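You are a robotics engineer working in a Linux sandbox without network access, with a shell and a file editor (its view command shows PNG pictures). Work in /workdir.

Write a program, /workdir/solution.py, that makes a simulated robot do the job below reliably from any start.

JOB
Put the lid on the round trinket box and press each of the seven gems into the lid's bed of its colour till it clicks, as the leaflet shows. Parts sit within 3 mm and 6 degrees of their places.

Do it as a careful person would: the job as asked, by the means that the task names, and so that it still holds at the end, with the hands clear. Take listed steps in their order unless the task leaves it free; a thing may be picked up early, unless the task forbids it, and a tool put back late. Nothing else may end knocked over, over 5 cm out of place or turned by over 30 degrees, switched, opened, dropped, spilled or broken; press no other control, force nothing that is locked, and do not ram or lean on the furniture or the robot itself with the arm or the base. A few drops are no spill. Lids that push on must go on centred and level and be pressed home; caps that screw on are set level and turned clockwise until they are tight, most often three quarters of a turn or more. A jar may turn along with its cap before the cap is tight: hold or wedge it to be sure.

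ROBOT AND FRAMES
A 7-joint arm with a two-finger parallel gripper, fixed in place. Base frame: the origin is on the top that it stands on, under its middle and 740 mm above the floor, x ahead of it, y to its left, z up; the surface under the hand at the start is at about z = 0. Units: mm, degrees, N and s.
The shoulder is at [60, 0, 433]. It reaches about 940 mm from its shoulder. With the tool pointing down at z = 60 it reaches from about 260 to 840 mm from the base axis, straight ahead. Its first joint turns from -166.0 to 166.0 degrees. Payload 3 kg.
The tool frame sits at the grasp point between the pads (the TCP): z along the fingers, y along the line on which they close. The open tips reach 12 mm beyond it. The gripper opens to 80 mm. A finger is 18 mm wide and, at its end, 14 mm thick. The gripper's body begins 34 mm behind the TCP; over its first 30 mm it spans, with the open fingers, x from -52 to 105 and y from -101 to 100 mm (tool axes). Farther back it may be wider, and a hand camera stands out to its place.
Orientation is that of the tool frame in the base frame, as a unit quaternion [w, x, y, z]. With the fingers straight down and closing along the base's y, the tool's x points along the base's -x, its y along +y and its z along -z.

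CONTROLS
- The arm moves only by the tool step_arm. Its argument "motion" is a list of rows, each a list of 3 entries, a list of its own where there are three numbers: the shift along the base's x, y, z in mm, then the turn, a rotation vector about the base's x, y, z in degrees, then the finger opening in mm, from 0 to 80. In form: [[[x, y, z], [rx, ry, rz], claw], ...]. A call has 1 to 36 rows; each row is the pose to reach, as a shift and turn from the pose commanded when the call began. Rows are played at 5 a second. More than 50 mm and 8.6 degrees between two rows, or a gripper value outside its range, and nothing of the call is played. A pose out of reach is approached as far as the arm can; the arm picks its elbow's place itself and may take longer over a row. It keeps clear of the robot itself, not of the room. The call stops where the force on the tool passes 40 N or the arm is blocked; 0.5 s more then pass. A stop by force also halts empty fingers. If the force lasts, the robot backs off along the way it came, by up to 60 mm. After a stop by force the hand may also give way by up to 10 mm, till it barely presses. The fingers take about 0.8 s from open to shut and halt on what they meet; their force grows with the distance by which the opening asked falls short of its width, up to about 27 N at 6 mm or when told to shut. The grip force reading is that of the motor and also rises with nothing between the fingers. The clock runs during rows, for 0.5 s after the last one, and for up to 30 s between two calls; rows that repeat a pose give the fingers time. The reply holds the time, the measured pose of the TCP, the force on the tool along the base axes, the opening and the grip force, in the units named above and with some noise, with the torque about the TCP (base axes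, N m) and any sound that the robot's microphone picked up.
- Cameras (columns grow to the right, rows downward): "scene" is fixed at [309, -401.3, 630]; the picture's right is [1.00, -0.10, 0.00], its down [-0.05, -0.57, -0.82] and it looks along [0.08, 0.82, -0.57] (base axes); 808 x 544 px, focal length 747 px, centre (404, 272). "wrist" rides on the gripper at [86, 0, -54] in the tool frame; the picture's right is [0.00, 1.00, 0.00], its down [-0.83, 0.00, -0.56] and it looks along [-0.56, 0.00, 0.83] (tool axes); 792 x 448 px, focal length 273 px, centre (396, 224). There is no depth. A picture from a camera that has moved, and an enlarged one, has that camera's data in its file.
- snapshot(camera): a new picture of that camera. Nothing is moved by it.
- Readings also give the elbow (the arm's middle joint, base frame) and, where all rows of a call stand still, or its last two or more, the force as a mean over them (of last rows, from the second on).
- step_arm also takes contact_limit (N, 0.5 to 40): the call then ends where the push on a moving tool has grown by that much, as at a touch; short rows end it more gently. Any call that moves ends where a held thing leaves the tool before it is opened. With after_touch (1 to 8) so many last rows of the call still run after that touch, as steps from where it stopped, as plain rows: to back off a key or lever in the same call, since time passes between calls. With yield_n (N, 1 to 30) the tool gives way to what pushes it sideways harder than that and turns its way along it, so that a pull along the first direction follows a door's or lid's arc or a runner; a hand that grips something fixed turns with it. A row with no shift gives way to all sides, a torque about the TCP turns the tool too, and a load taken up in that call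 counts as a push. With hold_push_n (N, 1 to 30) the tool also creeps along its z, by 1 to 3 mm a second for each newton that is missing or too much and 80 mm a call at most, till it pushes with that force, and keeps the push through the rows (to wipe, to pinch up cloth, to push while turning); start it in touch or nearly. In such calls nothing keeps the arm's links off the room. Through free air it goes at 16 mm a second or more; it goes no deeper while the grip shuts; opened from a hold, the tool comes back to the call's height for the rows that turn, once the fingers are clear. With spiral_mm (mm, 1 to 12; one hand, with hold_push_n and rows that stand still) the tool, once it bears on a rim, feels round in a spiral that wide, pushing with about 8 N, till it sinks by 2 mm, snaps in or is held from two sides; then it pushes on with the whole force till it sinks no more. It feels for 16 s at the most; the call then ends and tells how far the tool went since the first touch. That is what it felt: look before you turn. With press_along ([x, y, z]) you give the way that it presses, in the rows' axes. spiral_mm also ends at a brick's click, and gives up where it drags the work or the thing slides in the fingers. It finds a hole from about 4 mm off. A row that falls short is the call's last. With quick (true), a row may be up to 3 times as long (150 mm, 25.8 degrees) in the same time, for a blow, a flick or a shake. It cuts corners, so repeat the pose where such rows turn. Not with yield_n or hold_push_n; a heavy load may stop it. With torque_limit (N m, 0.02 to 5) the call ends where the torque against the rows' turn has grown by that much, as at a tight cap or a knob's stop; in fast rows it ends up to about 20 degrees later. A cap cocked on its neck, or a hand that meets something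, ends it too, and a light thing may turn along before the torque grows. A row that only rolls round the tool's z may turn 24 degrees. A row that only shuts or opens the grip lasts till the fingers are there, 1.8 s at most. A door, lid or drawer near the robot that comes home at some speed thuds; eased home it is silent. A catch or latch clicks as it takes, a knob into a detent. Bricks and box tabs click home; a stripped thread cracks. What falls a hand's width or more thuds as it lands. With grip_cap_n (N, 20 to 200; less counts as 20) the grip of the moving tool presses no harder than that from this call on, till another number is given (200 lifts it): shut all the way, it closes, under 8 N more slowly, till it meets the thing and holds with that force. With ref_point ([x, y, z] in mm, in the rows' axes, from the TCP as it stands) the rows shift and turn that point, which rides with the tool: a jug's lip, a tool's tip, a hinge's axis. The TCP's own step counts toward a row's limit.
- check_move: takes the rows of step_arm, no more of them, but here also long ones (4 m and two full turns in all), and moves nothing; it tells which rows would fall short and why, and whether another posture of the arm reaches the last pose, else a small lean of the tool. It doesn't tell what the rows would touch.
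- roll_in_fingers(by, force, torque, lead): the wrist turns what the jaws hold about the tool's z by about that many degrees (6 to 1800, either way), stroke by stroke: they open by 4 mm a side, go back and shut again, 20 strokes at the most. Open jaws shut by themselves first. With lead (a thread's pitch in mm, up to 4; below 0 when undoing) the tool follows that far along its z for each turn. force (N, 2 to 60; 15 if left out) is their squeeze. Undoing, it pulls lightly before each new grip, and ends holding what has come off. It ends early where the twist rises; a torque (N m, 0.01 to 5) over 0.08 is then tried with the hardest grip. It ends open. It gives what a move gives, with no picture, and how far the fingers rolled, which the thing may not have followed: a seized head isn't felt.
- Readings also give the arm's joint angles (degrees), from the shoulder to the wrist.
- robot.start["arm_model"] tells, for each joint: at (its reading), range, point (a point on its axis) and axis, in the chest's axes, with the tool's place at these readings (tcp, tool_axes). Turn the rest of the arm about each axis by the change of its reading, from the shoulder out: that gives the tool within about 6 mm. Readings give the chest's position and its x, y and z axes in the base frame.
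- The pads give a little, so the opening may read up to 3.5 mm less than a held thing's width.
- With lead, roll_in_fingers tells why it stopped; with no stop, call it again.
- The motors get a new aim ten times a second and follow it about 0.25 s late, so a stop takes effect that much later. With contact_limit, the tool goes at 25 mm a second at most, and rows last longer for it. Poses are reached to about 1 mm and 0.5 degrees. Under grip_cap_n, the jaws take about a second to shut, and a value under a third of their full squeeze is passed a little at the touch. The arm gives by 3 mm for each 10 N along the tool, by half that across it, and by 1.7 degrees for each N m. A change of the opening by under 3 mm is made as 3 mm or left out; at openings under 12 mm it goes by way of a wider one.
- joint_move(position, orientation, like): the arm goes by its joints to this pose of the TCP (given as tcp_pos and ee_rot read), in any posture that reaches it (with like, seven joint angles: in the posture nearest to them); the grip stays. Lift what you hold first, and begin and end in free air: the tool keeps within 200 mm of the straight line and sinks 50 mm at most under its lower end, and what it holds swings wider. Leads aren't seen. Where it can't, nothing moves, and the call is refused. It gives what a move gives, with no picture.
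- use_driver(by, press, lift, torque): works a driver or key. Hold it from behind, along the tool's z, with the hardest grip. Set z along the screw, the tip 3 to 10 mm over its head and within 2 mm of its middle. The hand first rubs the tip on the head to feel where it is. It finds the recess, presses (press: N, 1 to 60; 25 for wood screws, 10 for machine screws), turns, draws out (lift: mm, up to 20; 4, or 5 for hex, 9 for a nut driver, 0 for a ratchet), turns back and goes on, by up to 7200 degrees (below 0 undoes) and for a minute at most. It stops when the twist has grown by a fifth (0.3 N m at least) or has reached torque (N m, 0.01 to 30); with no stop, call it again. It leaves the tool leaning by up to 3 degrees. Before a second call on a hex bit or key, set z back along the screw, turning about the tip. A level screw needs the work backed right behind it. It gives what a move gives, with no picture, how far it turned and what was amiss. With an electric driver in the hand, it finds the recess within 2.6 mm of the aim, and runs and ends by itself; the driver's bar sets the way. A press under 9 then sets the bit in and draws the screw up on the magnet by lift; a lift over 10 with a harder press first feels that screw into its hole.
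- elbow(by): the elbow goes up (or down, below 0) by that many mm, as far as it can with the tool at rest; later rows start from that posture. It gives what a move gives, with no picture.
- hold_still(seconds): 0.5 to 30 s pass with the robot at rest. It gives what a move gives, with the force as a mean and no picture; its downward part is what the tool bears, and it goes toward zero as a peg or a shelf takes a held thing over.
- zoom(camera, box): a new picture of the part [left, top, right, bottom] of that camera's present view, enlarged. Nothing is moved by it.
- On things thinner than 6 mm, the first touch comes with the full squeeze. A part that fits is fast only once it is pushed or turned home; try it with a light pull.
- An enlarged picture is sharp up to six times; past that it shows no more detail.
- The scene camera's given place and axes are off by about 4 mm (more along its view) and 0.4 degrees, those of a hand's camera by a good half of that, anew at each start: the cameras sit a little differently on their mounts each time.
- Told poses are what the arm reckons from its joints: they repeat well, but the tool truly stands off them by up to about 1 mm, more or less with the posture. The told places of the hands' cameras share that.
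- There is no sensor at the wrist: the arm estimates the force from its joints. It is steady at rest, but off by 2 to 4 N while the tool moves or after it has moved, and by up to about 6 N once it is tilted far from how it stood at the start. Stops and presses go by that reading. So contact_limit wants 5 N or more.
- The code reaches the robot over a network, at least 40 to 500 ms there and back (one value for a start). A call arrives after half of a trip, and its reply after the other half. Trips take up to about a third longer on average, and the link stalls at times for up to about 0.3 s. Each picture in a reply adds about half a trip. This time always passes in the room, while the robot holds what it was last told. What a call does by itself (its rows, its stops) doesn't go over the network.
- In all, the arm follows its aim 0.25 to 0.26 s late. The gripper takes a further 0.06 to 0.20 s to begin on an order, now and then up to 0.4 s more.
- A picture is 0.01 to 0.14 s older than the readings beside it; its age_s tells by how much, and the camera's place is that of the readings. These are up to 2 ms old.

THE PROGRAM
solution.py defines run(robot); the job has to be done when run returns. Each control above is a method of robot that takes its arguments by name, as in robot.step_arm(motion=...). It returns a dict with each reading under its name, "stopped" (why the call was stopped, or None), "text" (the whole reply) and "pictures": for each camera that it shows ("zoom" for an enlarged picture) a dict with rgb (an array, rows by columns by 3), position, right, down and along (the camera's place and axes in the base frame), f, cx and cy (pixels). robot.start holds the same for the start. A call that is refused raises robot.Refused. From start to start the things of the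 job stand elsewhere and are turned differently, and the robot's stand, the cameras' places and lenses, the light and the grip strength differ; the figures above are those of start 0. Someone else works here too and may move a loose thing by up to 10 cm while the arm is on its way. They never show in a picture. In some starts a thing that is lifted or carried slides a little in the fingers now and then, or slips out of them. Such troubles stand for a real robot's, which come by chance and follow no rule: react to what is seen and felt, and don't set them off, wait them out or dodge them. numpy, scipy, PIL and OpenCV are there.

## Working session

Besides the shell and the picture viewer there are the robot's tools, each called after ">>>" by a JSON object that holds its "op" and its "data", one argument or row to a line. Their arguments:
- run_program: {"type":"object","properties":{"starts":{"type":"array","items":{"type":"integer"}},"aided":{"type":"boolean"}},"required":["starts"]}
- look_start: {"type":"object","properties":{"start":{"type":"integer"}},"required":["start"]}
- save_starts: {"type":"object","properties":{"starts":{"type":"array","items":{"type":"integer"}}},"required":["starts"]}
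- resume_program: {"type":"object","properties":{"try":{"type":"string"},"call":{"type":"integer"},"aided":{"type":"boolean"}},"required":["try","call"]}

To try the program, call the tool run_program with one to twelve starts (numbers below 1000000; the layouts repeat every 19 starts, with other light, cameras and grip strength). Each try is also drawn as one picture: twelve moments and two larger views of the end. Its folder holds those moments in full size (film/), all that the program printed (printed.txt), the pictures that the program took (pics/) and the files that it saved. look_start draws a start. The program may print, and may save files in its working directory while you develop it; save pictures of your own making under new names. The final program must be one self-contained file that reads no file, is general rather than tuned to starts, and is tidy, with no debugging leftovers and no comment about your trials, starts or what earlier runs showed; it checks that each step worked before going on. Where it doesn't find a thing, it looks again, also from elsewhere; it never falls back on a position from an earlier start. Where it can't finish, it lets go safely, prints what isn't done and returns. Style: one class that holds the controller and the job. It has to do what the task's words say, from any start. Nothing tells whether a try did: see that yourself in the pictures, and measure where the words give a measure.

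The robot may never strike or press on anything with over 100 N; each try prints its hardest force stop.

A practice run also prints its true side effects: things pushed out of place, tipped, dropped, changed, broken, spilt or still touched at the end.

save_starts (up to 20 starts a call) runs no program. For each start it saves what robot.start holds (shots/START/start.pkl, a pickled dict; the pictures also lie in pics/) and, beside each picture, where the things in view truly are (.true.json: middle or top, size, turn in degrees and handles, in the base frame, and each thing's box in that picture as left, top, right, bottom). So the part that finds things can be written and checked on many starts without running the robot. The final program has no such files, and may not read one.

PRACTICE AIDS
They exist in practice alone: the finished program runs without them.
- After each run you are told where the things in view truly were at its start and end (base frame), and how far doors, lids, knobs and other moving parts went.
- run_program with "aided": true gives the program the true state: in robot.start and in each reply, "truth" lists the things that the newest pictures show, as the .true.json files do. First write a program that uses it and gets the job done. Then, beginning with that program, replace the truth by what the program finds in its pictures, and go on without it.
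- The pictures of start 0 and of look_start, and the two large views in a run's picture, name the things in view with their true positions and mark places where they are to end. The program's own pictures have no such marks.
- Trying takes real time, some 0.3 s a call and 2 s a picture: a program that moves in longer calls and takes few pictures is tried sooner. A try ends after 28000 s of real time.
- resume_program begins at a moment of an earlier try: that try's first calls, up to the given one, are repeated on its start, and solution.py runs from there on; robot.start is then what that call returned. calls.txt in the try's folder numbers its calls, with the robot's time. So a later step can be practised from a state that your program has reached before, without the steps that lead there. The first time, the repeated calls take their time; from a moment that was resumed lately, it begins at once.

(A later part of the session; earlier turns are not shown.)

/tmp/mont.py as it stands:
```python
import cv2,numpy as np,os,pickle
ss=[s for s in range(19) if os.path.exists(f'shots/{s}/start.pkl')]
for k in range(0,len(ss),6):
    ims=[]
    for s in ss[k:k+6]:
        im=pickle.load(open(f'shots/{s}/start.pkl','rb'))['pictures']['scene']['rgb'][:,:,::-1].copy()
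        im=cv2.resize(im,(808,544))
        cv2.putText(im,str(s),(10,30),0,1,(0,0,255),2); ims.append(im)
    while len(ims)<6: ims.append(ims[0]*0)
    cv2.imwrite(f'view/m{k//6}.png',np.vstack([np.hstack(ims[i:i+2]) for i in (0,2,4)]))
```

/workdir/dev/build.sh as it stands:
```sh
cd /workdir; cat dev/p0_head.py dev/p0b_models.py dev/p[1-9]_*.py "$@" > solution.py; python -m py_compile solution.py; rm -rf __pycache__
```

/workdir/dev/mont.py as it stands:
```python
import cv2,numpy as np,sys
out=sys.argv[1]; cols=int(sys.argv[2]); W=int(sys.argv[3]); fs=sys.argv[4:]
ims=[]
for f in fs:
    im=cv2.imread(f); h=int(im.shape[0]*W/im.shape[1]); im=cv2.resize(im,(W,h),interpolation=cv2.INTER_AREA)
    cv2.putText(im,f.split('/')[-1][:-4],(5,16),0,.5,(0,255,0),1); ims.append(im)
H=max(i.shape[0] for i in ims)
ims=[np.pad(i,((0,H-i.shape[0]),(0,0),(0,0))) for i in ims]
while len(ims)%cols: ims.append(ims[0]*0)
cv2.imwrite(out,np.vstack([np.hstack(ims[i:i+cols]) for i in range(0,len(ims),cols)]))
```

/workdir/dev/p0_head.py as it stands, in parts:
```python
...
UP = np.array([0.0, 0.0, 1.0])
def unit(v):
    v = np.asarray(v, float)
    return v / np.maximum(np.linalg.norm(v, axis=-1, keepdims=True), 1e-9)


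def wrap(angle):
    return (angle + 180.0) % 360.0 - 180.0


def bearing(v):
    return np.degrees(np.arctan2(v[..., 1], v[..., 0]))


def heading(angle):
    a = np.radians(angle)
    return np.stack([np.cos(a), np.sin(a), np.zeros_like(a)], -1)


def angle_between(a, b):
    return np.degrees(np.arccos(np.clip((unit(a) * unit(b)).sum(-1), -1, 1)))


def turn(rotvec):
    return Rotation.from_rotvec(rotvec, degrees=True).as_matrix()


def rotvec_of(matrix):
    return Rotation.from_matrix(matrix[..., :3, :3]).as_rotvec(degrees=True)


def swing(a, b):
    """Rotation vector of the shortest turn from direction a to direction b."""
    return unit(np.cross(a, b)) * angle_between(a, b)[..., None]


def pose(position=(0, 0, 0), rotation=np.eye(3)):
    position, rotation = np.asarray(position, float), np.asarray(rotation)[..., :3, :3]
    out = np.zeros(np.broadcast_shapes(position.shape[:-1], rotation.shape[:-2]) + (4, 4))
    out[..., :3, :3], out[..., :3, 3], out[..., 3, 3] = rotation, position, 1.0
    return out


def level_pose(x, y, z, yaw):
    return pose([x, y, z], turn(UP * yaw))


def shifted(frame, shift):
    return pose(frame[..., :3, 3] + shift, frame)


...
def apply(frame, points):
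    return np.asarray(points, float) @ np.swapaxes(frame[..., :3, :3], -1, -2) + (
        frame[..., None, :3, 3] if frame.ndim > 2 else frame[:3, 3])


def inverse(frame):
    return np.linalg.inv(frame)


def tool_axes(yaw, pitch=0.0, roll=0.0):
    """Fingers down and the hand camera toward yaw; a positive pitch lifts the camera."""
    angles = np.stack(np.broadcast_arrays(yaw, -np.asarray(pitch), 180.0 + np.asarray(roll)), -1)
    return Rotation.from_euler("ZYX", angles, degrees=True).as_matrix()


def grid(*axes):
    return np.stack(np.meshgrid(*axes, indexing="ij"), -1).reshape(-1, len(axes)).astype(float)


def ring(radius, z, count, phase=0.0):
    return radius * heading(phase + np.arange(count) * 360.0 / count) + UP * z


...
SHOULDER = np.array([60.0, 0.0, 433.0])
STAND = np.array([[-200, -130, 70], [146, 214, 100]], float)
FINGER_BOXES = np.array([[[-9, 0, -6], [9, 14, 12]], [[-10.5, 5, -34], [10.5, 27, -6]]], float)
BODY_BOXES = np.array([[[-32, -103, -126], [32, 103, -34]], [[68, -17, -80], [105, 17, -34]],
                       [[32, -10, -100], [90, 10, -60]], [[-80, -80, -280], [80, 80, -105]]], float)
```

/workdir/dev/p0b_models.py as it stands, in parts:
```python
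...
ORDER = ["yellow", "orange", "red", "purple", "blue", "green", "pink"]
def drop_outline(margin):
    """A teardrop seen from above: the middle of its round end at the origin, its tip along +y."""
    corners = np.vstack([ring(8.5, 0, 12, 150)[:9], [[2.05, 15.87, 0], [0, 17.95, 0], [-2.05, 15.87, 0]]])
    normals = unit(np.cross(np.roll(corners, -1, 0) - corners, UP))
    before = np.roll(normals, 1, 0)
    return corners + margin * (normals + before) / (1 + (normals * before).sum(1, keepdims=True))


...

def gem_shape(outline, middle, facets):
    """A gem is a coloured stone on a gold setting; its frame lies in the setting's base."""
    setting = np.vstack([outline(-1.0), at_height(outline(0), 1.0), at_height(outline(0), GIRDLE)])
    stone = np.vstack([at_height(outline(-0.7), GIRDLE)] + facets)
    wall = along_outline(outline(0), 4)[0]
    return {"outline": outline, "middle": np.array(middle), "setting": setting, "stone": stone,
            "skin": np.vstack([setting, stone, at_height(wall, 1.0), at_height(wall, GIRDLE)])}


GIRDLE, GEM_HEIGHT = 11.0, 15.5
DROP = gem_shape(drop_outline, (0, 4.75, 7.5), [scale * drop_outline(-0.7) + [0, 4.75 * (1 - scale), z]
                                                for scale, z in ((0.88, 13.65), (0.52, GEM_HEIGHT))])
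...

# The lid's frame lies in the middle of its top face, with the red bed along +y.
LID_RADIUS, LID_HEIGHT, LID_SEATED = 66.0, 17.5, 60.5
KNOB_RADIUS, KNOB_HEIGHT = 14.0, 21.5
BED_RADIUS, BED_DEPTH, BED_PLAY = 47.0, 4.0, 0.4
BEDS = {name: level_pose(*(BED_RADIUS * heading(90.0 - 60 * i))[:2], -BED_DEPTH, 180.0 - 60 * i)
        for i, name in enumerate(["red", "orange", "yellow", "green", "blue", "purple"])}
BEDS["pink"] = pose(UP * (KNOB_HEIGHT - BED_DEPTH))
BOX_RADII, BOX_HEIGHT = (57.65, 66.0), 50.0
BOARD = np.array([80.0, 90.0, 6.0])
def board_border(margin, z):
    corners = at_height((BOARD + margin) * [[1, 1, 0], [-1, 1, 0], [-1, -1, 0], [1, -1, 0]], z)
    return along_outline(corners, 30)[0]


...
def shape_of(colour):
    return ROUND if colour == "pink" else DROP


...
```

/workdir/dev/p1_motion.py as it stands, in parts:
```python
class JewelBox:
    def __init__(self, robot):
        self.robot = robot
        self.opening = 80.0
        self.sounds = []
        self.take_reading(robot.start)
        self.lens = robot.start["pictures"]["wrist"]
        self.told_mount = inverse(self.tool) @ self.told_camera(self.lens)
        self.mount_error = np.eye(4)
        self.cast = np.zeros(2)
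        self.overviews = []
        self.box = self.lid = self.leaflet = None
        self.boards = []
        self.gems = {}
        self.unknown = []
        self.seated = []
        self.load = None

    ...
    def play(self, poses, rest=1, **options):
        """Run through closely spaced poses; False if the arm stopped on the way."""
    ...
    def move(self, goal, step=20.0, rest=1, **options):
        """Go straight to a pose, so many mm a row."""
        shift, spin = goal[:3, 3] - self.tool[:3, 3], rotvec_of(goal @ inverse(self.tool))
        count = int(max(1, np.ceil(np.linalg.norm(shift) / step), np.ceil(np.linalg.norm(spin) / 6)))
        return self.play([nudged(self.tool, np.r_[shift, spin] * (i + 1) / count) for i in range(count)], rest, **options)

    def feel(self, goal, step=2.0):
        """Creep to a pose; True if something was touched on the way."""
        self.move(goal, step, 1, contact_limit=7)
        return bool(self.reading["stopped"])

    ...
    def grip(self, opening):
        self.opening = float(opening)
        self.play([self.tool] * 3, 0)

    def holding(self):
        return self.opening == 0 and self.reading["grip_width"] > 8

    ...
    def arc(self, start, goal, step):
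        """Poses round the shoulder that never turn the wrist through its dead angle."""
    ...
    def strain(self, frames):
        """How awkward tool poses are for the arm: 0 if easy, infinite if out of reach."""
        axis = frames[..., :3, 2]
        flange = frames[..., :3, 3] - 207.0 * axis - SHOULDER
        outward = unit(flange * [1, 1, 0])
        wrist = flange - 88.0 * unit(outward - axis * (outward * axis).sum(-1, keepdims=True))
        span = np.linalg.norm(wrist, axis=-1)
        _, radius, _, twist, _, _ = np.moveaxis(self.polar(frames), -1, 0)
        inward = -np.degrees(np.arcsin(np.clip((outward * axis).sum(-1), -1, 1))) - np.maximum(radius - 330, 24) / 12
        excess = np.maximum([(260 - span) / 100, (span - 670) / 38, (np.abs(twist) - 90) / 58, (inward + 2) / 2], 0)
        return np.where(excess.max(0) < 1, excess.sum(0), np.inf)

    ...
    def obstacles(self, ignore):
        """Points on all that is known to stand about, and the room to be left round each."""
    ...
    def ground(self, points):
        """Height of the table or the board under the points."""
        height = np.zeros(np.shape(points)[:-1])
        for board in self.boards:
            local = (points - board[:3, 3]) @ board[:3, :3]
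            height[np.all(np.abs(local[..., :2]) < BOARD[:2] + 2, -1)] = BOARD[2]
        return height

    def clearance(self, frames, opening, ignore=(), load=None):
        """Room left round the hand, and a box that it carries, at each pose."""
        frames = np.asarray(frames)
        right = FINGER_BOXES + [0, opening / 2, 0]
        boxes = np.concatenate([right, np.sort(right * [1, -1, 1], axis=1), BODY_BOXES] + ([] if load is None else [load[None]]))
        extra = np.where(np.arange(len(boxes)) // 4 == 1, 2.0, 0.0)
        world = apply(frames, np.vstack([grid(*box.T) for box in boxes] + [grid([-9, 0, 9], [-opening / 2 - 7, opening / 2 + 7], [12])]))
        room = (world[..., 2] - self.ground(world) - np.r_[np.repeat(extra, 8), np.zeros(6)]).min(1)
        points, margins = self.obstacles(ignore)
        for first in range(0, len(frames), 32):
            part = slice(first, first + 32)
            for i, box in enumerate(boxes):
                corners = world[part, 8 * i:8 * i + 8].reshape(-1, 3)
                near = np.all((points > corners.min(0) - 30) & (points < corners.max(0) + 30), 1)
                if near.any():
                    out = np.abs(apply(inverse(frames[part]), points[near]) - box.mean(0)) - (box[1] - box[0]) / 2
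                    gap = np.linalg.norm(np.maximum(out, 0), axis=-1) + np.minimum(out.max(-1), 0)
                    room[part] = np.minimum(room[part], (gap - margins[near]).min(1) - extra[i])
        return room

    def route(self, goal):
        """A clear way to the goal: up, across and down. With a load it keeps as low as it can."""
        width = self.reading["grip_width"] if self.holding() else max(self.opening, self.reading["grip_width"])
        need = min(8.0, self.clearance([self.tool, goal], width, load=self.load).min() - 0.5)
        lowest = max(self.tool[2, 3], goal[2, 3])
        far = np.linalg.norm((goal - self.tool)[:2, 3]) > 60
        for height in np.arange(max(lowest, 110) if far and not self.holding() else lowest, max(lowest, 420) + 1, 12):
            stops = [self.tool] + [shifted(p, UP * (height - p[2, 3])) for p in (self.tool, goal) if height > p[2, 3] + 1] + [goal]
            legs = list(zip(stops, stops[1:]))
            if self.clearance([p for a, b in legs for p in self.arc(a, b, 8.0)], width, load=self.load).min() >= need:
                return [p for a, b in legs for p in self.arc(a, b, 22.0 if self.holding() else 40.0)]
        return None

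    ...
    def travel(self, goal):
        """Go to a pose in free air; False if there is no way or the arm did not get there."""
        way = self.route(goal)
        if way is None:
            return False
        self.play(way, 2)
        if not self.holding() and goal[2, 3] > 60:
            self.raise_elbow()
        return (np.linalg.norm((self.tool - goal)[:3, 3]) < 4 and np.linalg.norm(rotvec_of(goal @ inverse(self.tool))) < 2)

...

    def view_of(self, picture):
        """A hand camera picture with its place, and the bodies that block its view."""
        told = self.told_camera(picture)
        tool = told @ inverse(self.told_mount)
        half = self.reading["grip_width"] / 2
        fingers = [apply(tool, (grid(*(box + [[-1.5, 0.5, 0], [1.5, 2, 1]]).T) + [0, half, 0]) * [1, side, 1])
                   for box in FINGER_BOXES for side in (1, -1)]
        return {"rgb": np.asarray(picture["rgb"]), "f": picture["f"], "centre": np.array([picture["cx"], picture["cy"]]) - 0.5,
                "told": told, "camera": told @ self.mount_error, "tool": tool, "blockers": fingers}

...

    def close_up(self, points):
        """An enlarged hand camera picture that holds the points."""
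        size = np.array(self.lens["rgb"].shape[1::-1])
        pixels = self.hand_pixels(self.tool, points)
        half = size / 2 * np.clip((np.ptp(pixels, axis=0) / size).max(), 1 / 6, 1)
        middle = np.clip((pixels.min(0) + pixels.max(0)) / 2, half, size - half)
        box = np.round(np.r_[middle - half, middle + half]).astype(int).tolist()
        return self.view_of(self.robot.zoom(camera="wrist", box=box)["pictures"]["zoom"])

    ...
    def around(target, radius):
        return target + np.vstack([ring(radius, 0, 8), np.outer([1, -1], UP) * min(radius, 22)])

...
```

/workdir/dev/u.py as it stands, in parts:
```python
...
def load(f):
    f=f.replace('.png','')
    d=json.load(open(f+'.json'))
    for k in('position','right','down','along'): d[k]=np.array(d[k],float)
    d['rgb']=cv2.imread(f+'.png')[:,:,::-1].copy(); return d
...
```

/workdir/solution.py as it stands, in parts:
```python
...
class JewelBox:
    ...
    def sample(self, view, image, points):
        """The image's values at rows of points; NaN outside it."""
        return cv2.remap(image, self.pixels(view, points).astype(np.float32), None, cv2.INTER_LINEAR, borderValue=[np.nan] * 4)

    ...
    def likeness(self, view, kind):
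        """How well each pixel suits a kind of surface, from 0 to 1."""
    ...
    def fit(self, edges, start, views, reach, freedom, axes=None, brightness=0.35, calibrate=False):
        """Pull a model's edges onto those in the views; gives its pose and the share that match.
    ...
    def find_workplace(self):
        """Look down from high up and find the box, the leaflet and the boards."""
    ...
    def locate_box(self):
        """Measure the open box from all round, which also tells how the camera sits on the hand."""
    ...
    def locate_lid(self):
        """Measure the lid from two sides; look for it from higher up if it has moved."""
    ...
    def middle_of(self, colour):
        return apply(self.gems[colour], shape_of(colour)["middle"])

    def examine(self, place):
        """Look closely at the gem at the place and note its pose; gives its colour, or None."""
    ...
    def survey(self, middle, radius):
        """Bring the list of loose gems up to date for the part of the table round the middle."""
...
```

View /workdir/view/m.png

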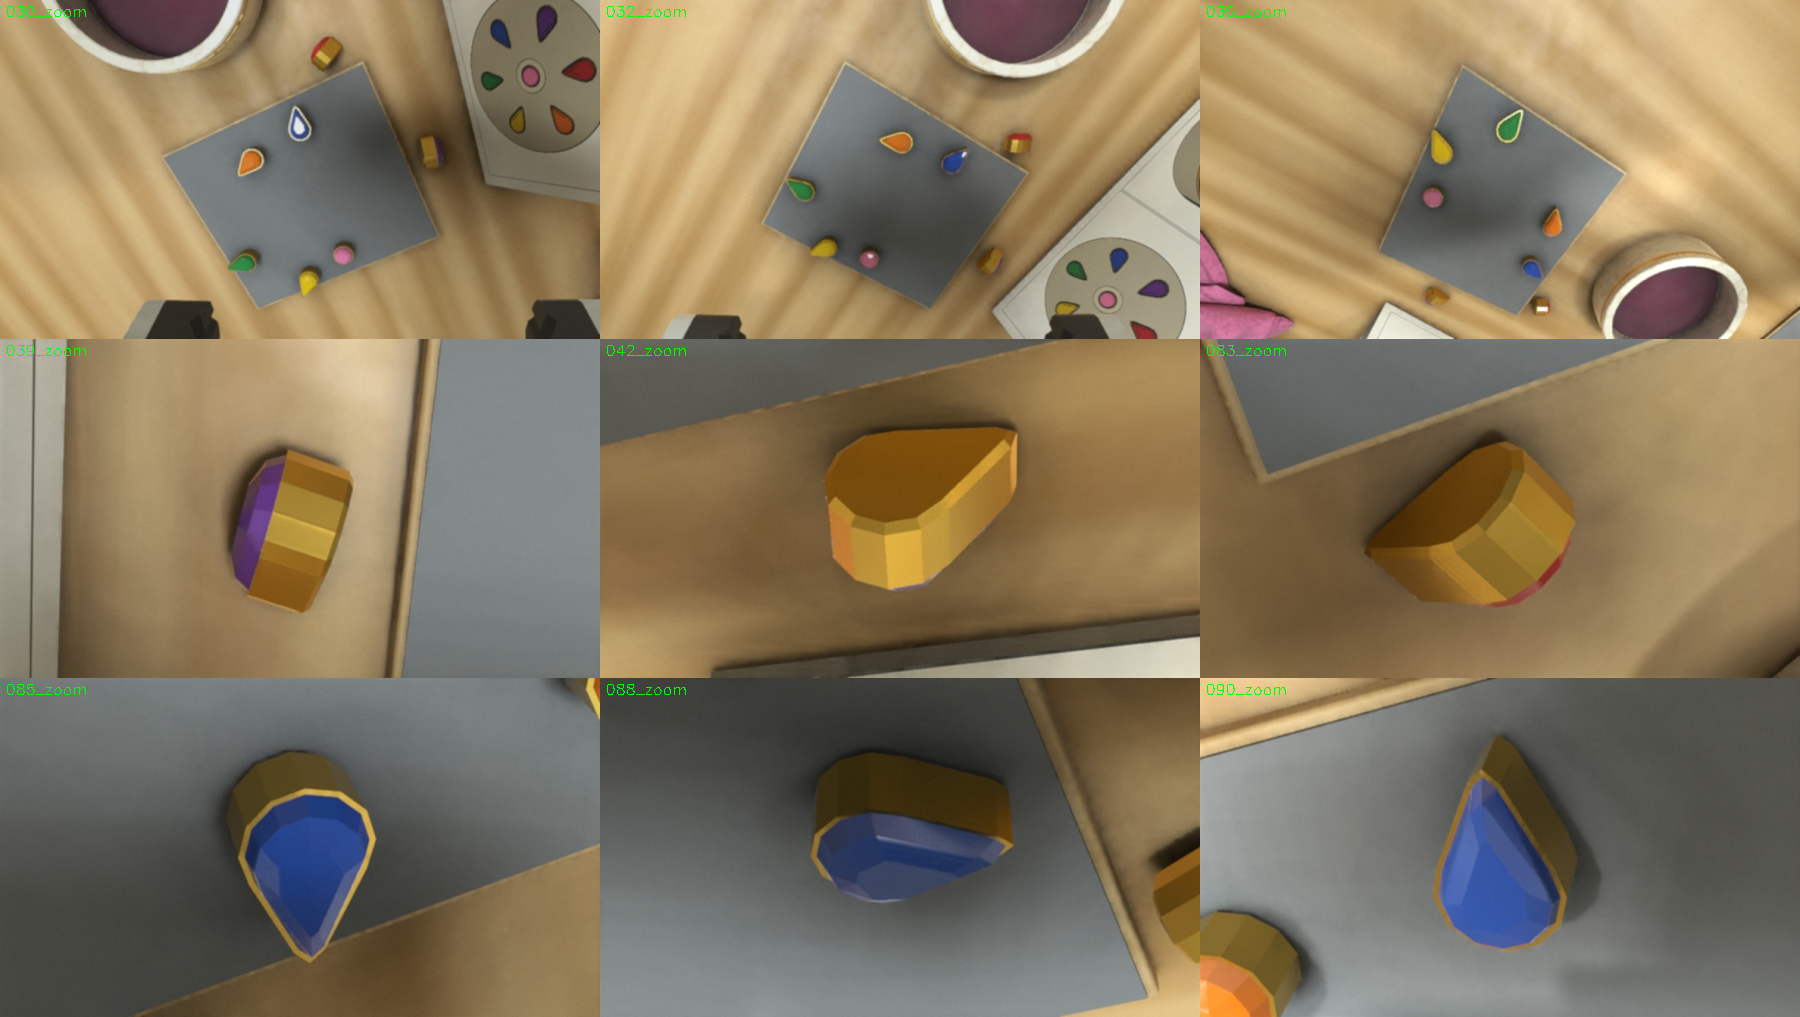

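```bash
cd /workdir; python - <<'E'
import pickle,numpy as np
s=pickle.load(open('shots/0/start.pkl','rb'))
for j in s['arm_model']['joints'] if isinstance(s['arm_model'],dict) and 'joints' in s['arm_model'] else [s['arm_model']]: print(j)
E
python dev/mont.py view/m.png 4 480 $(for s in 0 1 4 6 9 11 12 13 15 16 17 18; do echo shots/$s/pics/000_scene.png; done)
```

```text
{'at': [22.24, 24.47, -0.72, 112.73, 0.46, 42.88, 21.28], 'range': [[-164.0, 164.0], [-99.0, 99.0], [-164.0, 164.0], [6.0, 174.0], [-164.0, 164.0], [-33.0, 179.0], [-209.0, 119.0]], 'point': [[60.0, 0.0, 0.0], [60.0, 0.0, 0.0], [181.2, 49.5, 287.7], [251.0, 77.0, 253.5], [550.4, 194.2, 27.8], [550.4, 194.2, 27.8], [632.3, 226.0, -79.3]], 'axis': [[0.0, 0.0, 1.0], [-0.3785, 0.9256, 0.0], [0.3834, 0.1568, 0.9102], [-0.3679, 0.9299, -0.0052], [0.6333, 0.2464, -0.7337], [-0.3624, 0.932, 0.0002], [-0.0013, -0.0003, -1.0]], 'slides': [False, False, False, False, False, False, False], 'tcp': [632.1, 226.0, -179.3], 'tool_axes': [[-1.0, 0.0006, 0.0013], [0.0006, 1.0, -0.0003], [-0.0013, -0.0003, -1.0]]}
```

View /workdir/view/m.png

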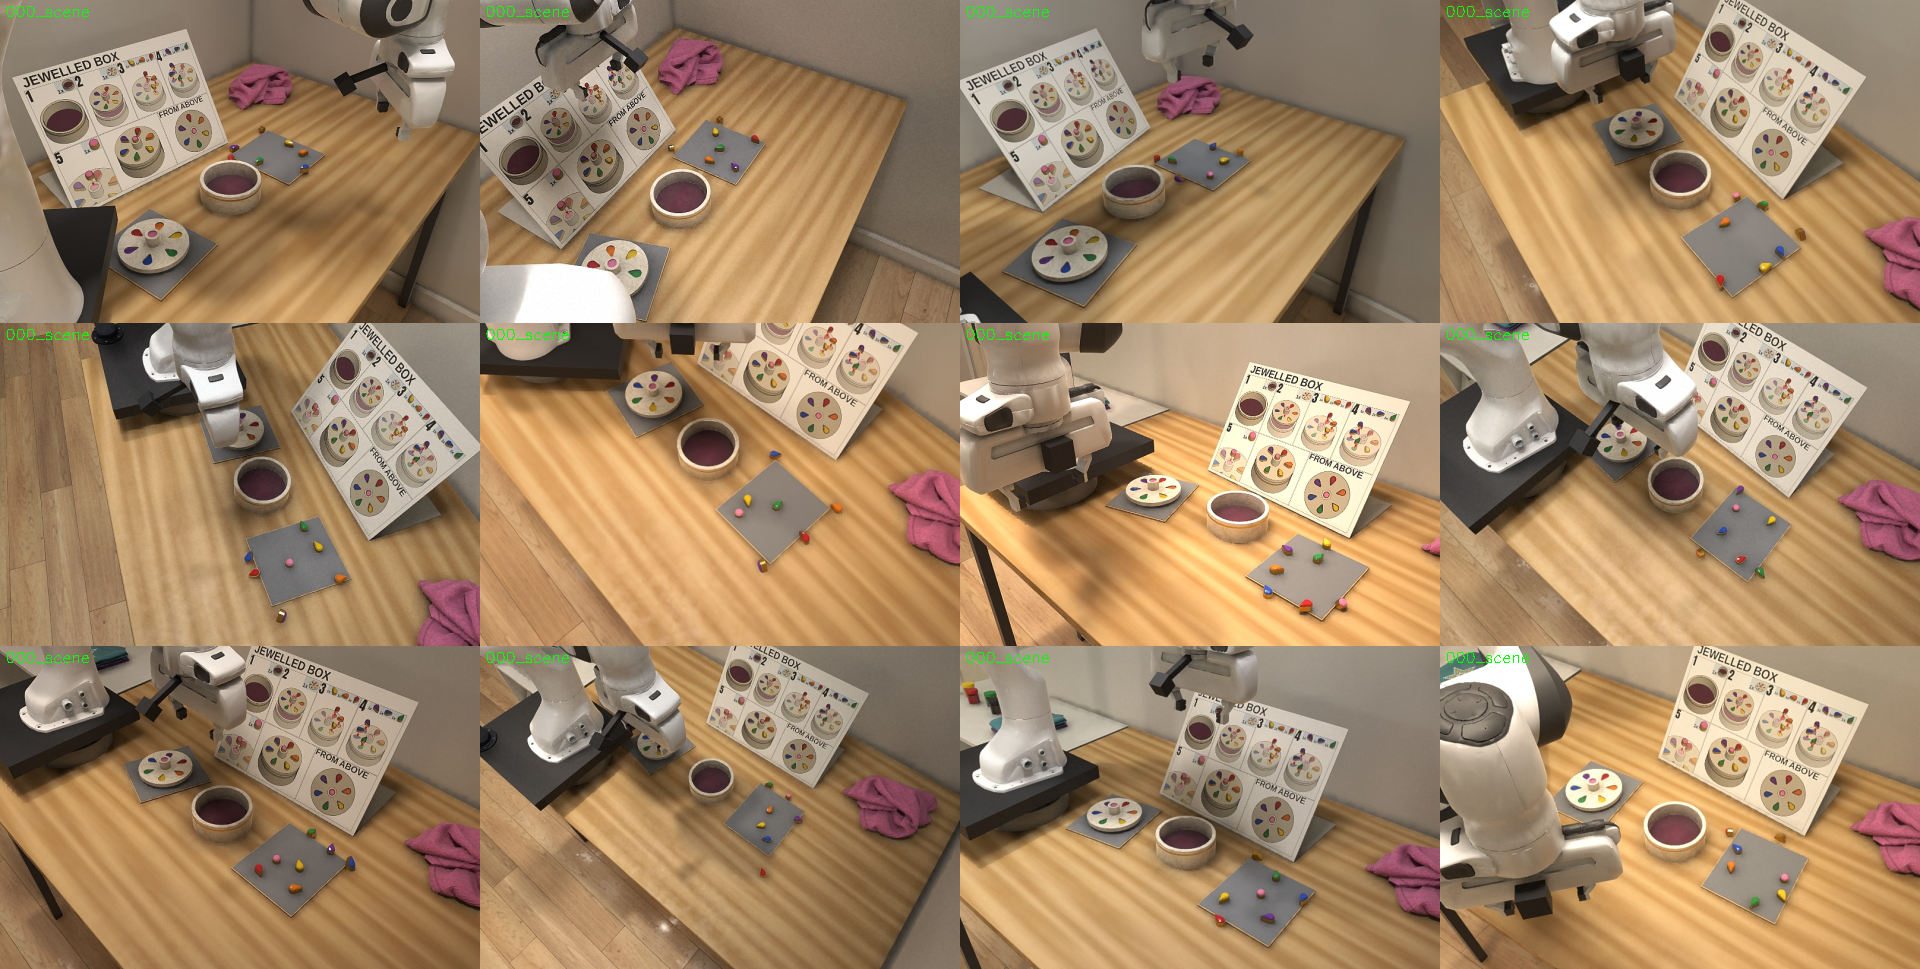

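```bash
cd /workdir; python - <<'E'
import re
p='dev/p0b_models.py'; s=open(p).read()
s=s.replace('''def gem_shape(outline, middle, facets):
    """A gem is a coloured stone on a gold setting; its frame lies in the setting's base."""
''','''def hold(closing, approach, point, depth, width, cost, sink=0.0):
    """A way to hold a thing: the tool's pose in its frame, with the fingertips so deep past a point."""
    axes = np.stack([np.cross(closing, approach), closing, approach], -1)
    return {"tool": pose(point + (depth - FINGERTIP) * approach, axes), "width": width, "cost": cost, "sink": sink}


def holds_all_round(closing, point, width, cost):
    """Holds on a gem's wall from all sides, or on its base and crown."""
    first = heading(0.0) if closing[2] else -UP
    return [hold(closing, turn(closing * lean) @ first, np.array(point), depth, width, cost + extra)
            for lean in range(0, 360, 10) for depth, extra in ((4.0, 0), (2.0, 8))]


def seating_holds(closing):
    """Holds from straight above that leave the setting's foot free to enter its bed."""
    return [dict(hold(closing, -UP, UP * height, 0.0, 16.5, extra), seats=True) for height, extra in ((6.0, 0), (7.5, 25))]


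def low_holds(side):
    """Holds on the two ends of a teardrop that lies on a flat side, with the fingertips on the ground."""
    along = np.cross(side, UP) * -np.sign(side[0])
    return [hold(way * along, turn(unit(np.cross(UP, side)) * lean) @ side,
                 3.9 * along + (7.3 - 9 * abs(np.sin(np.radians(lean)))) * side + (6 - 0.2 * lean) * UP, 0.0, 24.8, 25, 1.8)
            for way in (1, -1) for lean in range(-20, 21, 5)]


def gem_shape(outline, middle, facets, sides, closings, more_holds):
    """A gem is a coloured stone on a gold setting; its frame lies in the setting's base."""
''')
s=s.replace('''    return {"outline": outline, "middle": np.array(middle), "setting": setting, "stone": stone,
''','''    holds = more_holds + [h for way in (UP, -UP) for h in holds_all_round(way, (0, 0.4 * middle[1], GEM_HEIGHT / 2), GEM_HEIGHT, 5)]
    holds += [h for way in heading(closings) for h in seating_holds(way) + holds_all_round(way, (0, 0, 7), 16.5, 0)]
    return {"outline": outline, "middle": np.array(middle), "setting": setting, "stone": stone, "sides": sides, "holds": holds,
''')
a=s.index('DROP = gem_shape'); b=s.index("# The lid's frame")
s=s[:a]+'''FLAT_SIDES = heading(np.array([24.6, 155.4]))
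DROP = gem_shape(drop_outline, (0, 4.75, 7.5),
                 [scale * drop_outline(-0.7) + [0, 4.75 * (1 - scale), z] for scale, z in ((0.88, 13.65), (0.52, GEM_HEIGHT))],
                 FLAT_SIDES, np.array([15.0, -15.0, 165.0, -165.0]),
                 [h for side in FLAT_SIDES for h in low_holds(side)]
                 + [h for way in heading(np.array([90.0, -90.0])) for h in holds_all_round(way, (0, 4.75, 7), 26.4, 25)])
ROUND = gem_shape(round_outline, (0, 0, 7.5), [ring(7.05, 13.65, 8), ring(4.25, GEM_HEIGHT, 8)],
                  ring(1, 0, 72), np.arange(0.0, 360.0, 15.0), [])

'''+s[b:]
s=s.replace('''BOX_RADII, BOX_HEIGHT =''','''LID_HOLDS = [hold(way, -UP, 4.0 * UP, 0.0, 2 * KNOB_RADIUS, 0) for way in ring(1, 0, 36)]
LID_BODY = np.vstack([ring(LID_RADIUS, z, 36) for z in (0, -LID_HEIGHT)])
BOX_RADII, BOX_HEIGHT =''')
open(p,'w').write(s)

p='dev/p0_head.py'; s=open(p).read()
s=s.replace('''FINGER_BOXES = np.array([[[-9, 0, -6], [9, 14, 12]]''','''FINGERTIP = 12.0
FINGER_BOXES = np.array([[[-9, 0, -6], [9, 14, FINGERTIP]]''')
s=s.rstrip('\n')+'''
# The ways in which the hand may lean when it lets a gem go, as (pitch, roll).
LEANS = grid(np.arange(-20, 51, 5), np.arange(-12, 13, 6))


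def hand_boxes(opening):
    """The four boxes of the fingers, then the four of the hand's body."""
    right = FINGER_BOXES + [0, opening / 2, 0]
    return np.concatenate([right, np.sort(right * [1, -1, 1], axis=1), BODY_BOXES])


def gap_between(a, b):
    return np.linalg.norm((a - b)[:3, 3])

'''
open(p,'w').write(s)

p='dev/p1_motion.py'; s=open(p).read()
s=s.replace('''    def clearance(self, frames, opening, ignore=(), load=None):
        """Room left round the hand, and a box that it carries, at each pose."""
        frames = np.asarray(frames)
        right = FINGER_BOXES + [0, opening / 2, 0]
        boxes = np.concatenate([right, np.sort(right * [1, -1, 1], axis=1), BODY_BOXES] + ([] if load is None else [load[None]]))
''','''    def clearance(self, frames, opening, ignore=()):
        """Room left round the hand, and what it carries, at each pose."""
        frames, boxes = np.asarray(frames), hand_boxes(opening)
        if self.load is not None:
            boxes = np.concatenate([boxes, [[self.load.min(0), self.load.max(0)]]])
''')
s=s.replace(', width, load=self.load)',', width)').replace('[12])]))','[FINGERTIP])]))')
s=s.replace('''                   for box in FINGER_BOXES for side in (1, -1)]
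''','''                   for box in FINGER_BOXES for side in (1, -1)]
        load = [apply(tool, self.load + 2 * unit(self.load - self.load.mean(0)))] if self.load is not None and not at_load else []
''')
s=s.replace('def view_of(self, picture):','def view_of(self, picture, at_load=False):').replace('"blockers": fingers}','"blockers": fingers + load}')
s=s.replace('def close_up(self, points):','def close_up(self, points, at_load=False):').replace('["pictures"]["zoom"])','["pictures"]["zoom"], at_load)')
s=s.replace('''        self.opening = 80.0
        clear =''','''        self.opening = 0.0 if self.holding() else 80.0
        clear =''')
s=s.replace("return (np.linalg.norm((self.tool - goal)[:3, 3]) < 4 and np.linalg.norm(rotvec_of(goal @ inverse(self.tool))) < 2)","return gap_between(self.tool, goal) < 4 and np.linalg.norm(rotvec_of(goal @ inverse(self.tool))) < 2")
s=s.replace("(260 - span) / 100","(270 - span) / 65")
open(p,'w').write(s)
E
cat > dev/p5_lid.py <<'E'

    # ---------------------------------------------------------------- taking and letting go

    def pick_up(self, grasp, width):
        """Lower the open fingers to the grasp and shut them; False if they met anything but the thing."""
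        if self.feel(grasp, 3.0) and gap_between(self.tool, grasp) > 2.5:
            return False
        self.grip(0)
        return abs(self.reading["grip_width"] - (width - 1.0)) < 3.0

    def let_go(self, spread=9.0):
        """Stop pushing, open the fingers and draw them back."""
        push = self.reading.get("mean force", self.reading["force"])[2]
        if push > 8:
            self.move(shifted(self.tool, UP * 0.3 * (push - 5)))
        if self.opening == 0:
            self.grip(min(80.0, max(self.reading["grip_width"] + spread, 24.0)))
        self.load = None
        self.move(shifted(self.tool, 10 * UP - 22 * self.tool[:3, 2]), 10.0)

    # ---------------------------------------------------------------- the lid

    def confirm_lid(self, freedom):
        """Check in one picture that the lid is where it is thought to be, and correct its pose."""
        view = self.close_up(self.around(self.lid[:3, 3], 70))
        view["blockers"] += [apply(self.lid @ BEDS[colour], shape_of(colour)["skin"] * 1.1) for colour in self.seated]
        lid, share = self.fit(self.lid_edges, self.lid, [view], 2.5, freedom, brightness=0.1)
        self.note('confirm_lid', round(share, 2), (inverse(self.lid) @ lid)[:3, 3].round(1), rotvec_of(inverse(self.lid) @ lid).round(1))
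        if share > 0.55:
            self.lid = lid
        return share > 0.55

    def lid_place(self):
        """Where the lid belongs: on the box, with the red bed toward the leaflet."""
        square = bearing(self.boards[0][:3, 0])
        yaw = square + 90 * np.round(wrap(bearing(self.leaflet[:3, 0]) - square) / 90)
        return level_pose(*self.box[:2, 3], LID_SEATED, yaw)

    def lid_is_on(self):
        return (abs(self.lid[2, 3] - LID_SEATED) < 2.5 and angle_between(self.lid[:3, 2], UP) < 2.0
                and gap_between(self.lid, self.lid_place()) < 5)

    def take_lid(self):
        """Take the lid by its knob; gives its pose in the tool frame, or None."""
        holds = np.array([h["tool"] for h in LID_HOLDS])
        grasps, ends = self.lid @ holds, self.lid_place() @ holds
        room = np.minimum(self.clearance(grasps, 56, ["lid"]), self.clearance(shifted(grasps, UP * 50), 56, ["lid"]))
        outward = unit((self.lid[:3, 3] - SHOULDER) * [1, 1, 0])
        aside = outward * max(0.0, 300 - (self.lid[:3, 3] - SHOULDER) @ outward)
        cost = self.strain(shifted(grasps, aside)) + self.strain(ends) + 0.2 * np.maximum(12 - room, 0)
        best = np.argmin(np.where(room > 0, cost, np.inf))
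        self.opening = 56.0
        self.note('take_lid', best, room[best], cost[best])
        if not self.travel(shifted(grasps[best], 1.3 * aside + UP * 75)):
            return None
        self.move(shifted(grasps[best], UP * 24), 15.0, 2)
        if not self.confirm_lid([3, 3, 0.3, 0.5, 0.5, 4]) or not self.pick_up(self.lid @ holds[best], 2 * KNOB_RADIUS):
            return None
        return inverse(self.tool) @ self.lid

    def lay_lid(self, held):
        """Carry the lid over the box, lower it and press it home; False if that was not possible."""
        lid, place = self.tool @ held, self.lid_place()
        above = shifted(place, UP * 22)
        way = (place - lid)[:3, 3] * [1, 1, 0]
        self.move(shifted(self.tool, UP * 6), 3.0, 0)
        self.move(shifted(self.tool, unit(way) * np.clip(np.linalg.norm(way) - 145, 0, 60) + UP * max(0, above[2, 3] - lid[2, 3] - 6)), 12.0)
        over = above @ inverse(held)
        self.play(self.arc(self.tool, over @ pose([-35, 0, 0]), 20.0), 2)
        if not self.holding():
            return False
        rim = self.close_up(self.around(self.box[:3, 3] + UP * BOX_HEIGHT, 80))
        box, share = self.fit(box_edges, self.box, [rim], 3.0, [1.5, 1.5, 0.1, 0.1, 0.1, 0.1])
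        self.note('box', round(share, 2), (box - self.box)[:3, 3].round(1))
        self.lid = self.tool @ held
        self.load = None
        if share < 0.6 or not self.confirm_lid([1.5, 1.5, 1.5, 2, 2, 3]):
            return False
        self.box = box if gap_between(box, self.box) > 1.5 else self.box
        home = self.lid_place() @ inverse(self.lid) @ self.tool
        self.move(shifted(home, UP * 14), 10.0, 3)
        self.feel(shifted(home, -UP * 6), 1.5)
        self.note('lid touch', (self.tool - home)[:3, 3].round(1))
        if self.holding() and self.tool[2, 3] > home[2, 3] + 3:
            self.push(15, spiral_mm=6)
        if not self.holding() or abs(self.tool[2, 3] - home[2, 3]) > 3.5:
            return False
        self.push(22)
        self.lid = self.lid_place()
        return True

    def close_box(self):
        for _ in range(6):
            if not self.locate_lid():
                return False
            self.note('lid at', self.lid[:3, 3].round(1), rotvec_of(self.lid).round(1))
            if self.lid_is_on():
                return True
            held = self.take_lid()
            if held is not None:
                grasp, self.load = self.tool, apply(held, LID_BODY)
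                if not self.lay_lid(held) and self.holding():
                    self.put_lid_back(grasp)
                    self.lid = grasp @ held
                    self.let_go(28.0)
                    self.locate_box()
                    continue
            self.let_go(28.0)
        return False

    def put_lid_back(self, grasp):
        self.move(shifted(self.tool, UP * max(0, LID_SEATED + 38 - self.tool[2, 3])), 10.0)
        self.play(self.arc(self.tool, shifted(grasp, UP * max(0, self.tool[2, 3] - grasp[2, 3])), 20.0))
        self.feel(shifted(grasp, -UP * 10), 4.0)
E
cat > dev/p6_gems.py <<'E'

    # ---------------------------------------------------------------- the gems

    def find_gem(self, colour, near):
        """Look for a gem where it was last known to be, then ever further afield."""
        centre = self.box[:3, 3]
        places = [near, self.boards[0][:3, 3], centre] + [centre + self.leaflet[:3, :3] @ [x, y, 0] for x, y in (
            (170, -170), (-60, -190), (330, 0), (330, -170), (-170, 0), (100, 60))]
        for place in places + places[:3]:
            if colour not in self.gems:
                self.survey(place * [1, 1, 0], 160)
        return colour in self.gems

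    def confirm_gem(self, colour):
        """Check in one picture that the gem lies where it is thought to, and correct its pose."""
        middle = self.middle_of(colour)
        view = self.close_up(self.around(middle, 20))
        frame, share = self.fit(partial(gem_edges, shape_of(colour)), self.gems[colour], [view], 2.0,
                                [2, 2, 0.05, 0.1, 0.1, 5], pose(middle))
        self.note('confirm_gem', colour, round(share, 2), (frame - self.gems[colour])[:3, 3].round(1))
        if share > 0.55:
            self.gems[colour] = frame
        return share > 0.55

    def gem_in_hand(self, colour, held):
        """Measure how the gem sits in the fingers; None if that cannot be made out."""
        shape = shape_of(colour)
        view = self.close_up(self.around(apply(self.tool @ held, shape["middle"]), 20), at_load=True)
        pads = pose(UP * (FINGERTIP - 3))
        fits = []
        for x, z, tilt in grid([0, 3, -3], [0, 3, -3], [0, 14, -14, 30, -30]):
            start = view["tool"] @ pads @ pose([x, 0, z], turn([0, tilt, 0])) @ inverse(pads) @ held
            frame, share = self.fit(partial(gem_edges, shape), start, [view], 2.0, [1, 0.5, 1, 1, 6, 5], view["tool"] @ pads)
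            fits.append((share - 0.01 * (abs(x) + abs(z)) - 0.001 * abs(tilt), inverse(view["tool"]) @ frame))
            if fits[0][0] > 0.75:
                break
        share, found = max(fits, key=lambda f: f[0])
        self.note('in hand', round(fits[0][0], 2), round(share, 2), (found - held)[:3, 3].round(1), rotvec_of(found @ inverse(held)).round(1))
        return found if share > 0.55 else None

    @staticmethod
    def rest_costs(shape, holds):
        """For each hold and lean: how poorly the gem would come to rest, and the height at which to let go."""
        down = -tool_axes(0.0, *LEANS.T)[:, 2]
        gravity = np.einsum("nij,lj->nli", holds[:, :3, :3], down)
        gem_depth = (gravity @ shape["skin"].T).max(2) - np.einsum("nli,ni->nl", gravity, holds[:, :3, 3])
        hand_depth = (np.vstack([grid(*box.T) for box in hand_boxes(30.0)]) @ down.T + np.repeat([0.5, 5.0], 32)[:, None]).max(0)
        tilt = angle_between(gravity, -UP)
        askew = np.degrees(np.arccos(np.clip((gravity @ shape["sides"].T).max(2), -1, 1)))
        fall = np.maximum(hand_depth - gem_depth, 0)
        cost = np.where(tilt < 31, 2 * tilt, 150 + askew) + 3 * fall + np.abs(LEANS) @ [0.2, 0.6]
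        return np.where(fall < 8, cost, np.inf), gem_depth + fall

    def choose_hold(self, colour):
        """The best hold that there is room for: one to seat the gem with, or else one to stand it up with."""
        shape = shape_of(colour)
        holds = np.array([h["tool"] for h in shape["holds"]])
        grasps = self.gems[colour] @ holds
        slant, roll = angle_between(grasps[:, :3, 2], -UP), np.abs(90 - angle_between(grasps[:, :3, 1], UP))
        cost = np.array([h["cost"] for h in shape["holds"]]) + 0.2 * slant + 0.6 * roll + 25 * self.strain(grasps)
        usable = np.flatnonzero((slant < 52) & (roll < 26) & (cost < np.inf))
        if not len(usable):
            return None
        seat = np.array([0.0 if shape["holds"][i].get("seats") else np.inf for i in usable])
        if shape is DROP:
            seat += 25 * self.strain(self.lid @ BEDS[colour] @ holds[usable])
        cost = cost[usable] + np.minimum(seat, 90 + self.rest_costs(shape, holds[usable])[0].min(1))
        best, least = None, np.inf
        for k in np.argsort(cost):
            if cost[k] >= least:
                break
            choice = shape["holds"][usable[k]]
            way = grasps[usable[k]] @ pose(-np.outer([0, 6, 14, 26, 40], UP))
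            way = np.concatenate([way, shifted(way[0], np.outer([12, 30], UP))])
            room = self.clearance(way, choice["width"] + 9, [colour]).min()
            total = cost[k] + 12 * max(0.0, 3 - room - choice["sink"])
            if room > 0.4 and total < least and self.strain(way[4]) < np.inf:
                best, least = dict(choice, seats=seat[k] < np.inf), total
                self.info = (round(total), round(room, 1), choice["width"], choice["sink"], round(slant[usable[k]]), round(roll[usable[k]]), best["seats"])
        return best

    def take_gem(self, colour, choice):
        """Take a gem and lift it clear; gives its pose in the tool frame, or None."""
        self.opening = choice["width"] + 9
        if not self.travel(self.gems[colour] @ choice["tool"] @ pose(-UP * 40)) or not self.confirm_gem(colour):
            return None
        grasp = self.gems[colour] @ choice["tool"]
        self.move(grasp @ pose(-UP * 20), 10.0)
        if not self.pick_up(shifted(grasp, -UP * choice["sink"]), choice["width"]):
            self.note('missed', (self.tool - grasp)[:3, 3].round(1))
            self.let_go()
            return None
        self.note('took', (self.tool - grasp)[:3, 3].round(1))
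        held = inverse(self.tool) @ self.gems.pop(colour)
        held[1, 3] = inverse(choice["tool"])[1, 3]
        self.load = apply(held, shape_of(colour)["skin"])
        self.move(shifted(self.tool, UP * 25), 8.0)
        return held

    def free_spots(self):
        """Places on the bare table before the box with room to turn the hand, the best first."""
        spots = self.box[:3, 3] + grid(np.arange(-150, 301, 15), np.arange(-200, -129, 10), [0]) @ self.lid_place()[:3, :3].T
        points = np.vstack([self.obstacles(())[0]] + [apply(board, board_border(0, 0)) for board in self.boards])
        gap = np.linalg.norm((spots[:, None] - points[points[:, 2] < 150])[..., :2], axis=2).min(1)
        bare = np.nanmean([self.sample(view, self.likeness(view, "wood"), spots[:, None] + ring(60, 0, 12)) for view in self.overviews]
                          + [np.full((len(spots), 12), 0.5)], (0, 2))
        score = np.minimum(gap, 135) + 150 * bare - 0.3 * np.abs(np.linalg.norm((spots - SHOULDER)[:, :2], axis=1) - 520)
        return spots[np.argsort(-score)]

    def put_down(self, colour, held):
        """Set the gem on the bare table, upright if the hand can lean far enough."""
        shape = shape_of(colour)
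        costs, heights = self.rest_costs(shape, inverse(held)[None])
        best = costs[0].argmin()
        for spot in self.free_spots()[:40:4]:
            ends = pose(spot + UP * heights[0, best], tool_axes(np.arange(0, 360, 10), *LEANS[best]))
            gems = ends @ held
            upright = gems[0, 2, 2] > 0.7
            facing = bearing(gems[:, :3, 1 if upright else 2]) - bearing(spot - SHOULDER)
            awkward = np.abs(wrap(2 * (facing - 135))) / 4 if upright else np.abs(wrap(facing - 235))
            cost = 0.5 * awkward + 60 * self.strain(ends) + 10 * np.maximum(12 - self.clearance(shifted(ends, UP * 14), 36), 0)
            end = ends[cost.argmin()]
            self.note('put_down', spot.round(), LEANS[best], round(costs[0, best]), cost.argmin() * 10, round(cost.min()), 'tilt', round(angle_between(gems[0, :3, 2], UP)))
            if cost.min() < np.inf and self.travel(shifted(end, UP * 14)) or not self.holding():
                break
        if self.holding():
            self.feel(shifted(self.tool, -UP * max(0, self.tool[2, 3] - heights[0, best] + 1.5)), 2.0)
            self.note('set', round(self.tool[2, 3] - heights[0, best], 1))
        place = apply(self.tool @ held, shape["middle"])
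        self.let_go()
        return place * [1, 1, 0] + UP * 8

    def seat_pose(self, colour, held):
        """The tool's pose with the gem home in its bed; the round gem may be turned any way."""
        homes = self.lid @ BEDS[colour] @ pose(rotation=turn(np.outer(np.arange(0, 360, 360 if shape_of(colour) is DROP else 3), UP))) @ inverse(held)
        return homes[np.argmin(angle_between(homes[:, :3, 0], self.tool[:3, 0]) + 200 * self.strain(homes))]

    def seat_gem(self, colour, held):
        """Bring the gem over its bed and push it in; gives its pose in the fingers, and whether it went in."""
        for _ in range(4):
            if not self.travel(shifted(self.seat_pose(colour, held), UP * 32)) or not self.holding():
                break
            if not self.confirm_lid([3, 3, 0.05, 0.1, 0.1, 4]):
                if not self.locate_lid() or not self.lid_is_on():
                    break
                continue
            found = self.gem_in_hand(colour, held)
            if found is None:
                break
            held = found
            if angle_between(held[:3, 2], -UP) > 9 or held[2, 3] < FINGERTIP + 2.5:
                break
            home = self.seat_pose(colour, held)
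            self.sounds = []
            self.move(shifted(home, UP * (BED_DEPTH + 3)), 10.0, 3)
            self.feel(shifted(home, -UP * 3), 1.0)
            self.note('touch', (self.tool - home)[:3, 3].round(1))
            if self.holding() and self.tool[2, 3] > home[2, 3] + 2.8 and not self.clicked():
                self.push(20, spiral_mm=4)
                self.note('spiral', (self.tool - home)[:3, 3].round(1))
            if self.holding() and self.tool[2, 3] < home[2, 3] + 2.8 and not self.clicked():
                self.push(25)
                self.note('push', (self.tool - home)[:3, 3].round(1))
            if self.clicked() or self.holding() and self.tool[2, 3] < home[2, 3] + 1.5:
                return held, True
            self.move(shifted(self.tool, UP * 12), 4.0)
        return held, False

    def clicked(self):
        return any("snap" in sound or "click" in sound for sound in self.sounds)

    def press_gem(self, colour):
        """Press a gem that sits in its bed with the shut fingertips."""
        crown = apply(self.lid @ BEDS[colour], shape_of(colour)["middle"] * [1, 0.6, 0] + UP * (GEM_HEIGHT + FINGERTIP))
        ends = pose(crown, self.lid[:3, :3] @ BEDS[colour][:3, :3] @ tool_axes(np.array([90.0, 270.0])))
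        end = ends[np.argmin(self.strain(ends))]
        self.opening = 0.0
        if self.travel(shifted(end, UP * 14)):
            self.feel(shifted(end, -UP * 3), 2.0)
            self.push(32)
            self.note('press', (self.tool - end)[:3, 3].round(1))
            self.move(shifted(self.tool, UP * 30), 10.0)
        self.grip(40)

    def set_gem(self, colour):
        near = self.boards[0][:3, 3]
        for _ in range(12):
            if not self.find_gem(colour, near):
                return False
            near = self.middle_of(colour)
            self.gems[colour] = self.settled(colour)
            choice = self.choose_hold(colour)
            self.note('==', desc(colour, self.gems[colour]), None if choice is None else self.info)
            if choice is None:
                return False
            held = self.take_gem(colour, choice)
            if held is not None and self.holding():
                if choice["seats"]:
                    held, inside = self.seat_gem(colour, held)
                    if inside:
                        self.let_go(8.0)
                        self.seated.append(colour)
                        if not self.clicked():
                            self.press_gem(colour)
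                        return True
                else:
                    held = self.gem_in_hand(colour, held) if self.gem_in_hand(colour, held) is not None else held
            if held is not None:
                near = self.put_down(colour, held) if self.holding() else self.tool[:3, 3] * [1, 1, 0] + UP * 8
                self.load = None
            self.gems.pop(colour, None)
            self.examine(near)
        return False

    def settled(self, colour):
        """The gem's pose, laid square if it all but rests on its base or a flat side."""
        frame, shape = self.gems[colour], shape_of(colour)
        faces = np.vstack([-UP, shape["sides"]]) @ frame[:3, :3].T
        error = swing(faces[faces[:, 2].argmin()], -UP)
        middle = pose(self.middle_of(colour))
        return middle @ pose(rotation=turn(error)) @ inverse(middle) @ frame if np.linalg.norm(error) < 6 else frame
E
cat > dev/x_common.py <<'E'

import pickle, time
def _note(j,*a):
    r=j.reading
    print(f"[{r['time_s']:.0f}]",*a,'| F',np.round(r.get('mean force',r['force'])).tolist(),'w',r['grip_width'],'q3',r['joint angles'][2],(r['stopped'] or '')[:70],r.get('heard',''),flush=True)
JewelBox.note=_note
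def desc(c,G):
    return f"{c} {apply(G,shape_of(c)['middle']).round(1)} tilt {angle_between(G[:3,2],UP):.0f} low {apply(G,shape_of(c)['skin'])[:,2].min():.1f}"
def dump(j,name):
    d={k:v for k,v in j.__dict__.items() if k not in('robot','overviews')}
    d['overviews']=[{k:v[k] for k in ('rgb','f','centre','told','camera','tool','blockers')} for v in j.overviews]
    pickle.dump(d,open(name,'wb'))
E
cat > dev/x_full.py <<'E'
def run(robot):
    j=JewelBox(robot); t0=time.time()
    print(j.find_workplace(),j.locate_box(),j.box[:3,3].round(1),j.mount_error[:3,3].round(1),j.reading['time_s'])
    print('closed',j.close_box())
    j.survey(j.boards[0][:3,3],160)
    dump(j,'state.pkl')
    res={}
    for c in ORDER:
        res[c]=j.set_gem(c)
        if j.holding(): break
    print(res,j.reading['time_s'],time.time()-t0)
E
sh dev/build.sh dev/x_common.py dev/x_full.py; python - <<'E'
import time; t=time.time()
exec(open('/workdir/solution.py').read()); print(time.time()-t, len(DROP['holds']), len(ROUND['holds']))
np.set_printoptions(precision=2,suppress=True)
for h in DROP['holds'][:9:4]+DROP['holds'][8:9]+DROP['holds'][26:27]:
    T=h['tool']; side=FLAT_SIDES[0] if T[0,2]>0 else FLAT_SIDES[1]
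    c=apply(T,[[9,0,12],[-9,0,12]]); print(T[:3,2],T[:3,1],'corner b',8.46-c@side,'a',c[:,2], np.linalg.det(T), apply(inverse(T),DROP['skin'])[:,1].min(),apply(inverse(T),DROP['skin'])[:,1].max())
E
```

```text
0.46514892578125 620 1920
[0.85 0.39 0.34] [-0.42  0.91 -0.  ] corner b [1.16 7.32] a [ 1.54 18.46] 0.9999999999999998 -12.36227669912618 12.420788157394878
[0.91 0.42 0.  ] [-0.42  0.91 -0.  ] corner b [1.16 1.16] a [-3. 15.] 0.9999999999999999 -12.36227669912618 12.420788157394876
[ 0.85  0.39 -0.34] [-0.42  0.91 -0.  ] corner b [7.32 1.16] a [-6.46 10.46] 0.9999999999999998 -12.36227669912618 12.420788157394876
[ 0.85  0.39 -0.34] [-0.42  0.91 -0.  ] corner b [7.32 1.16] a [-6.46 10.46] 0.9999999999999998 -12.36227669912618 12.420788157394876
[-0.85  0.39 -0.34] [ 0.42  0.91 -0.  ] corner b [1.16 7.32] a [10.46 -6.46] 0.9999999999999998 -12.362276699126179 12.420788157394876
```

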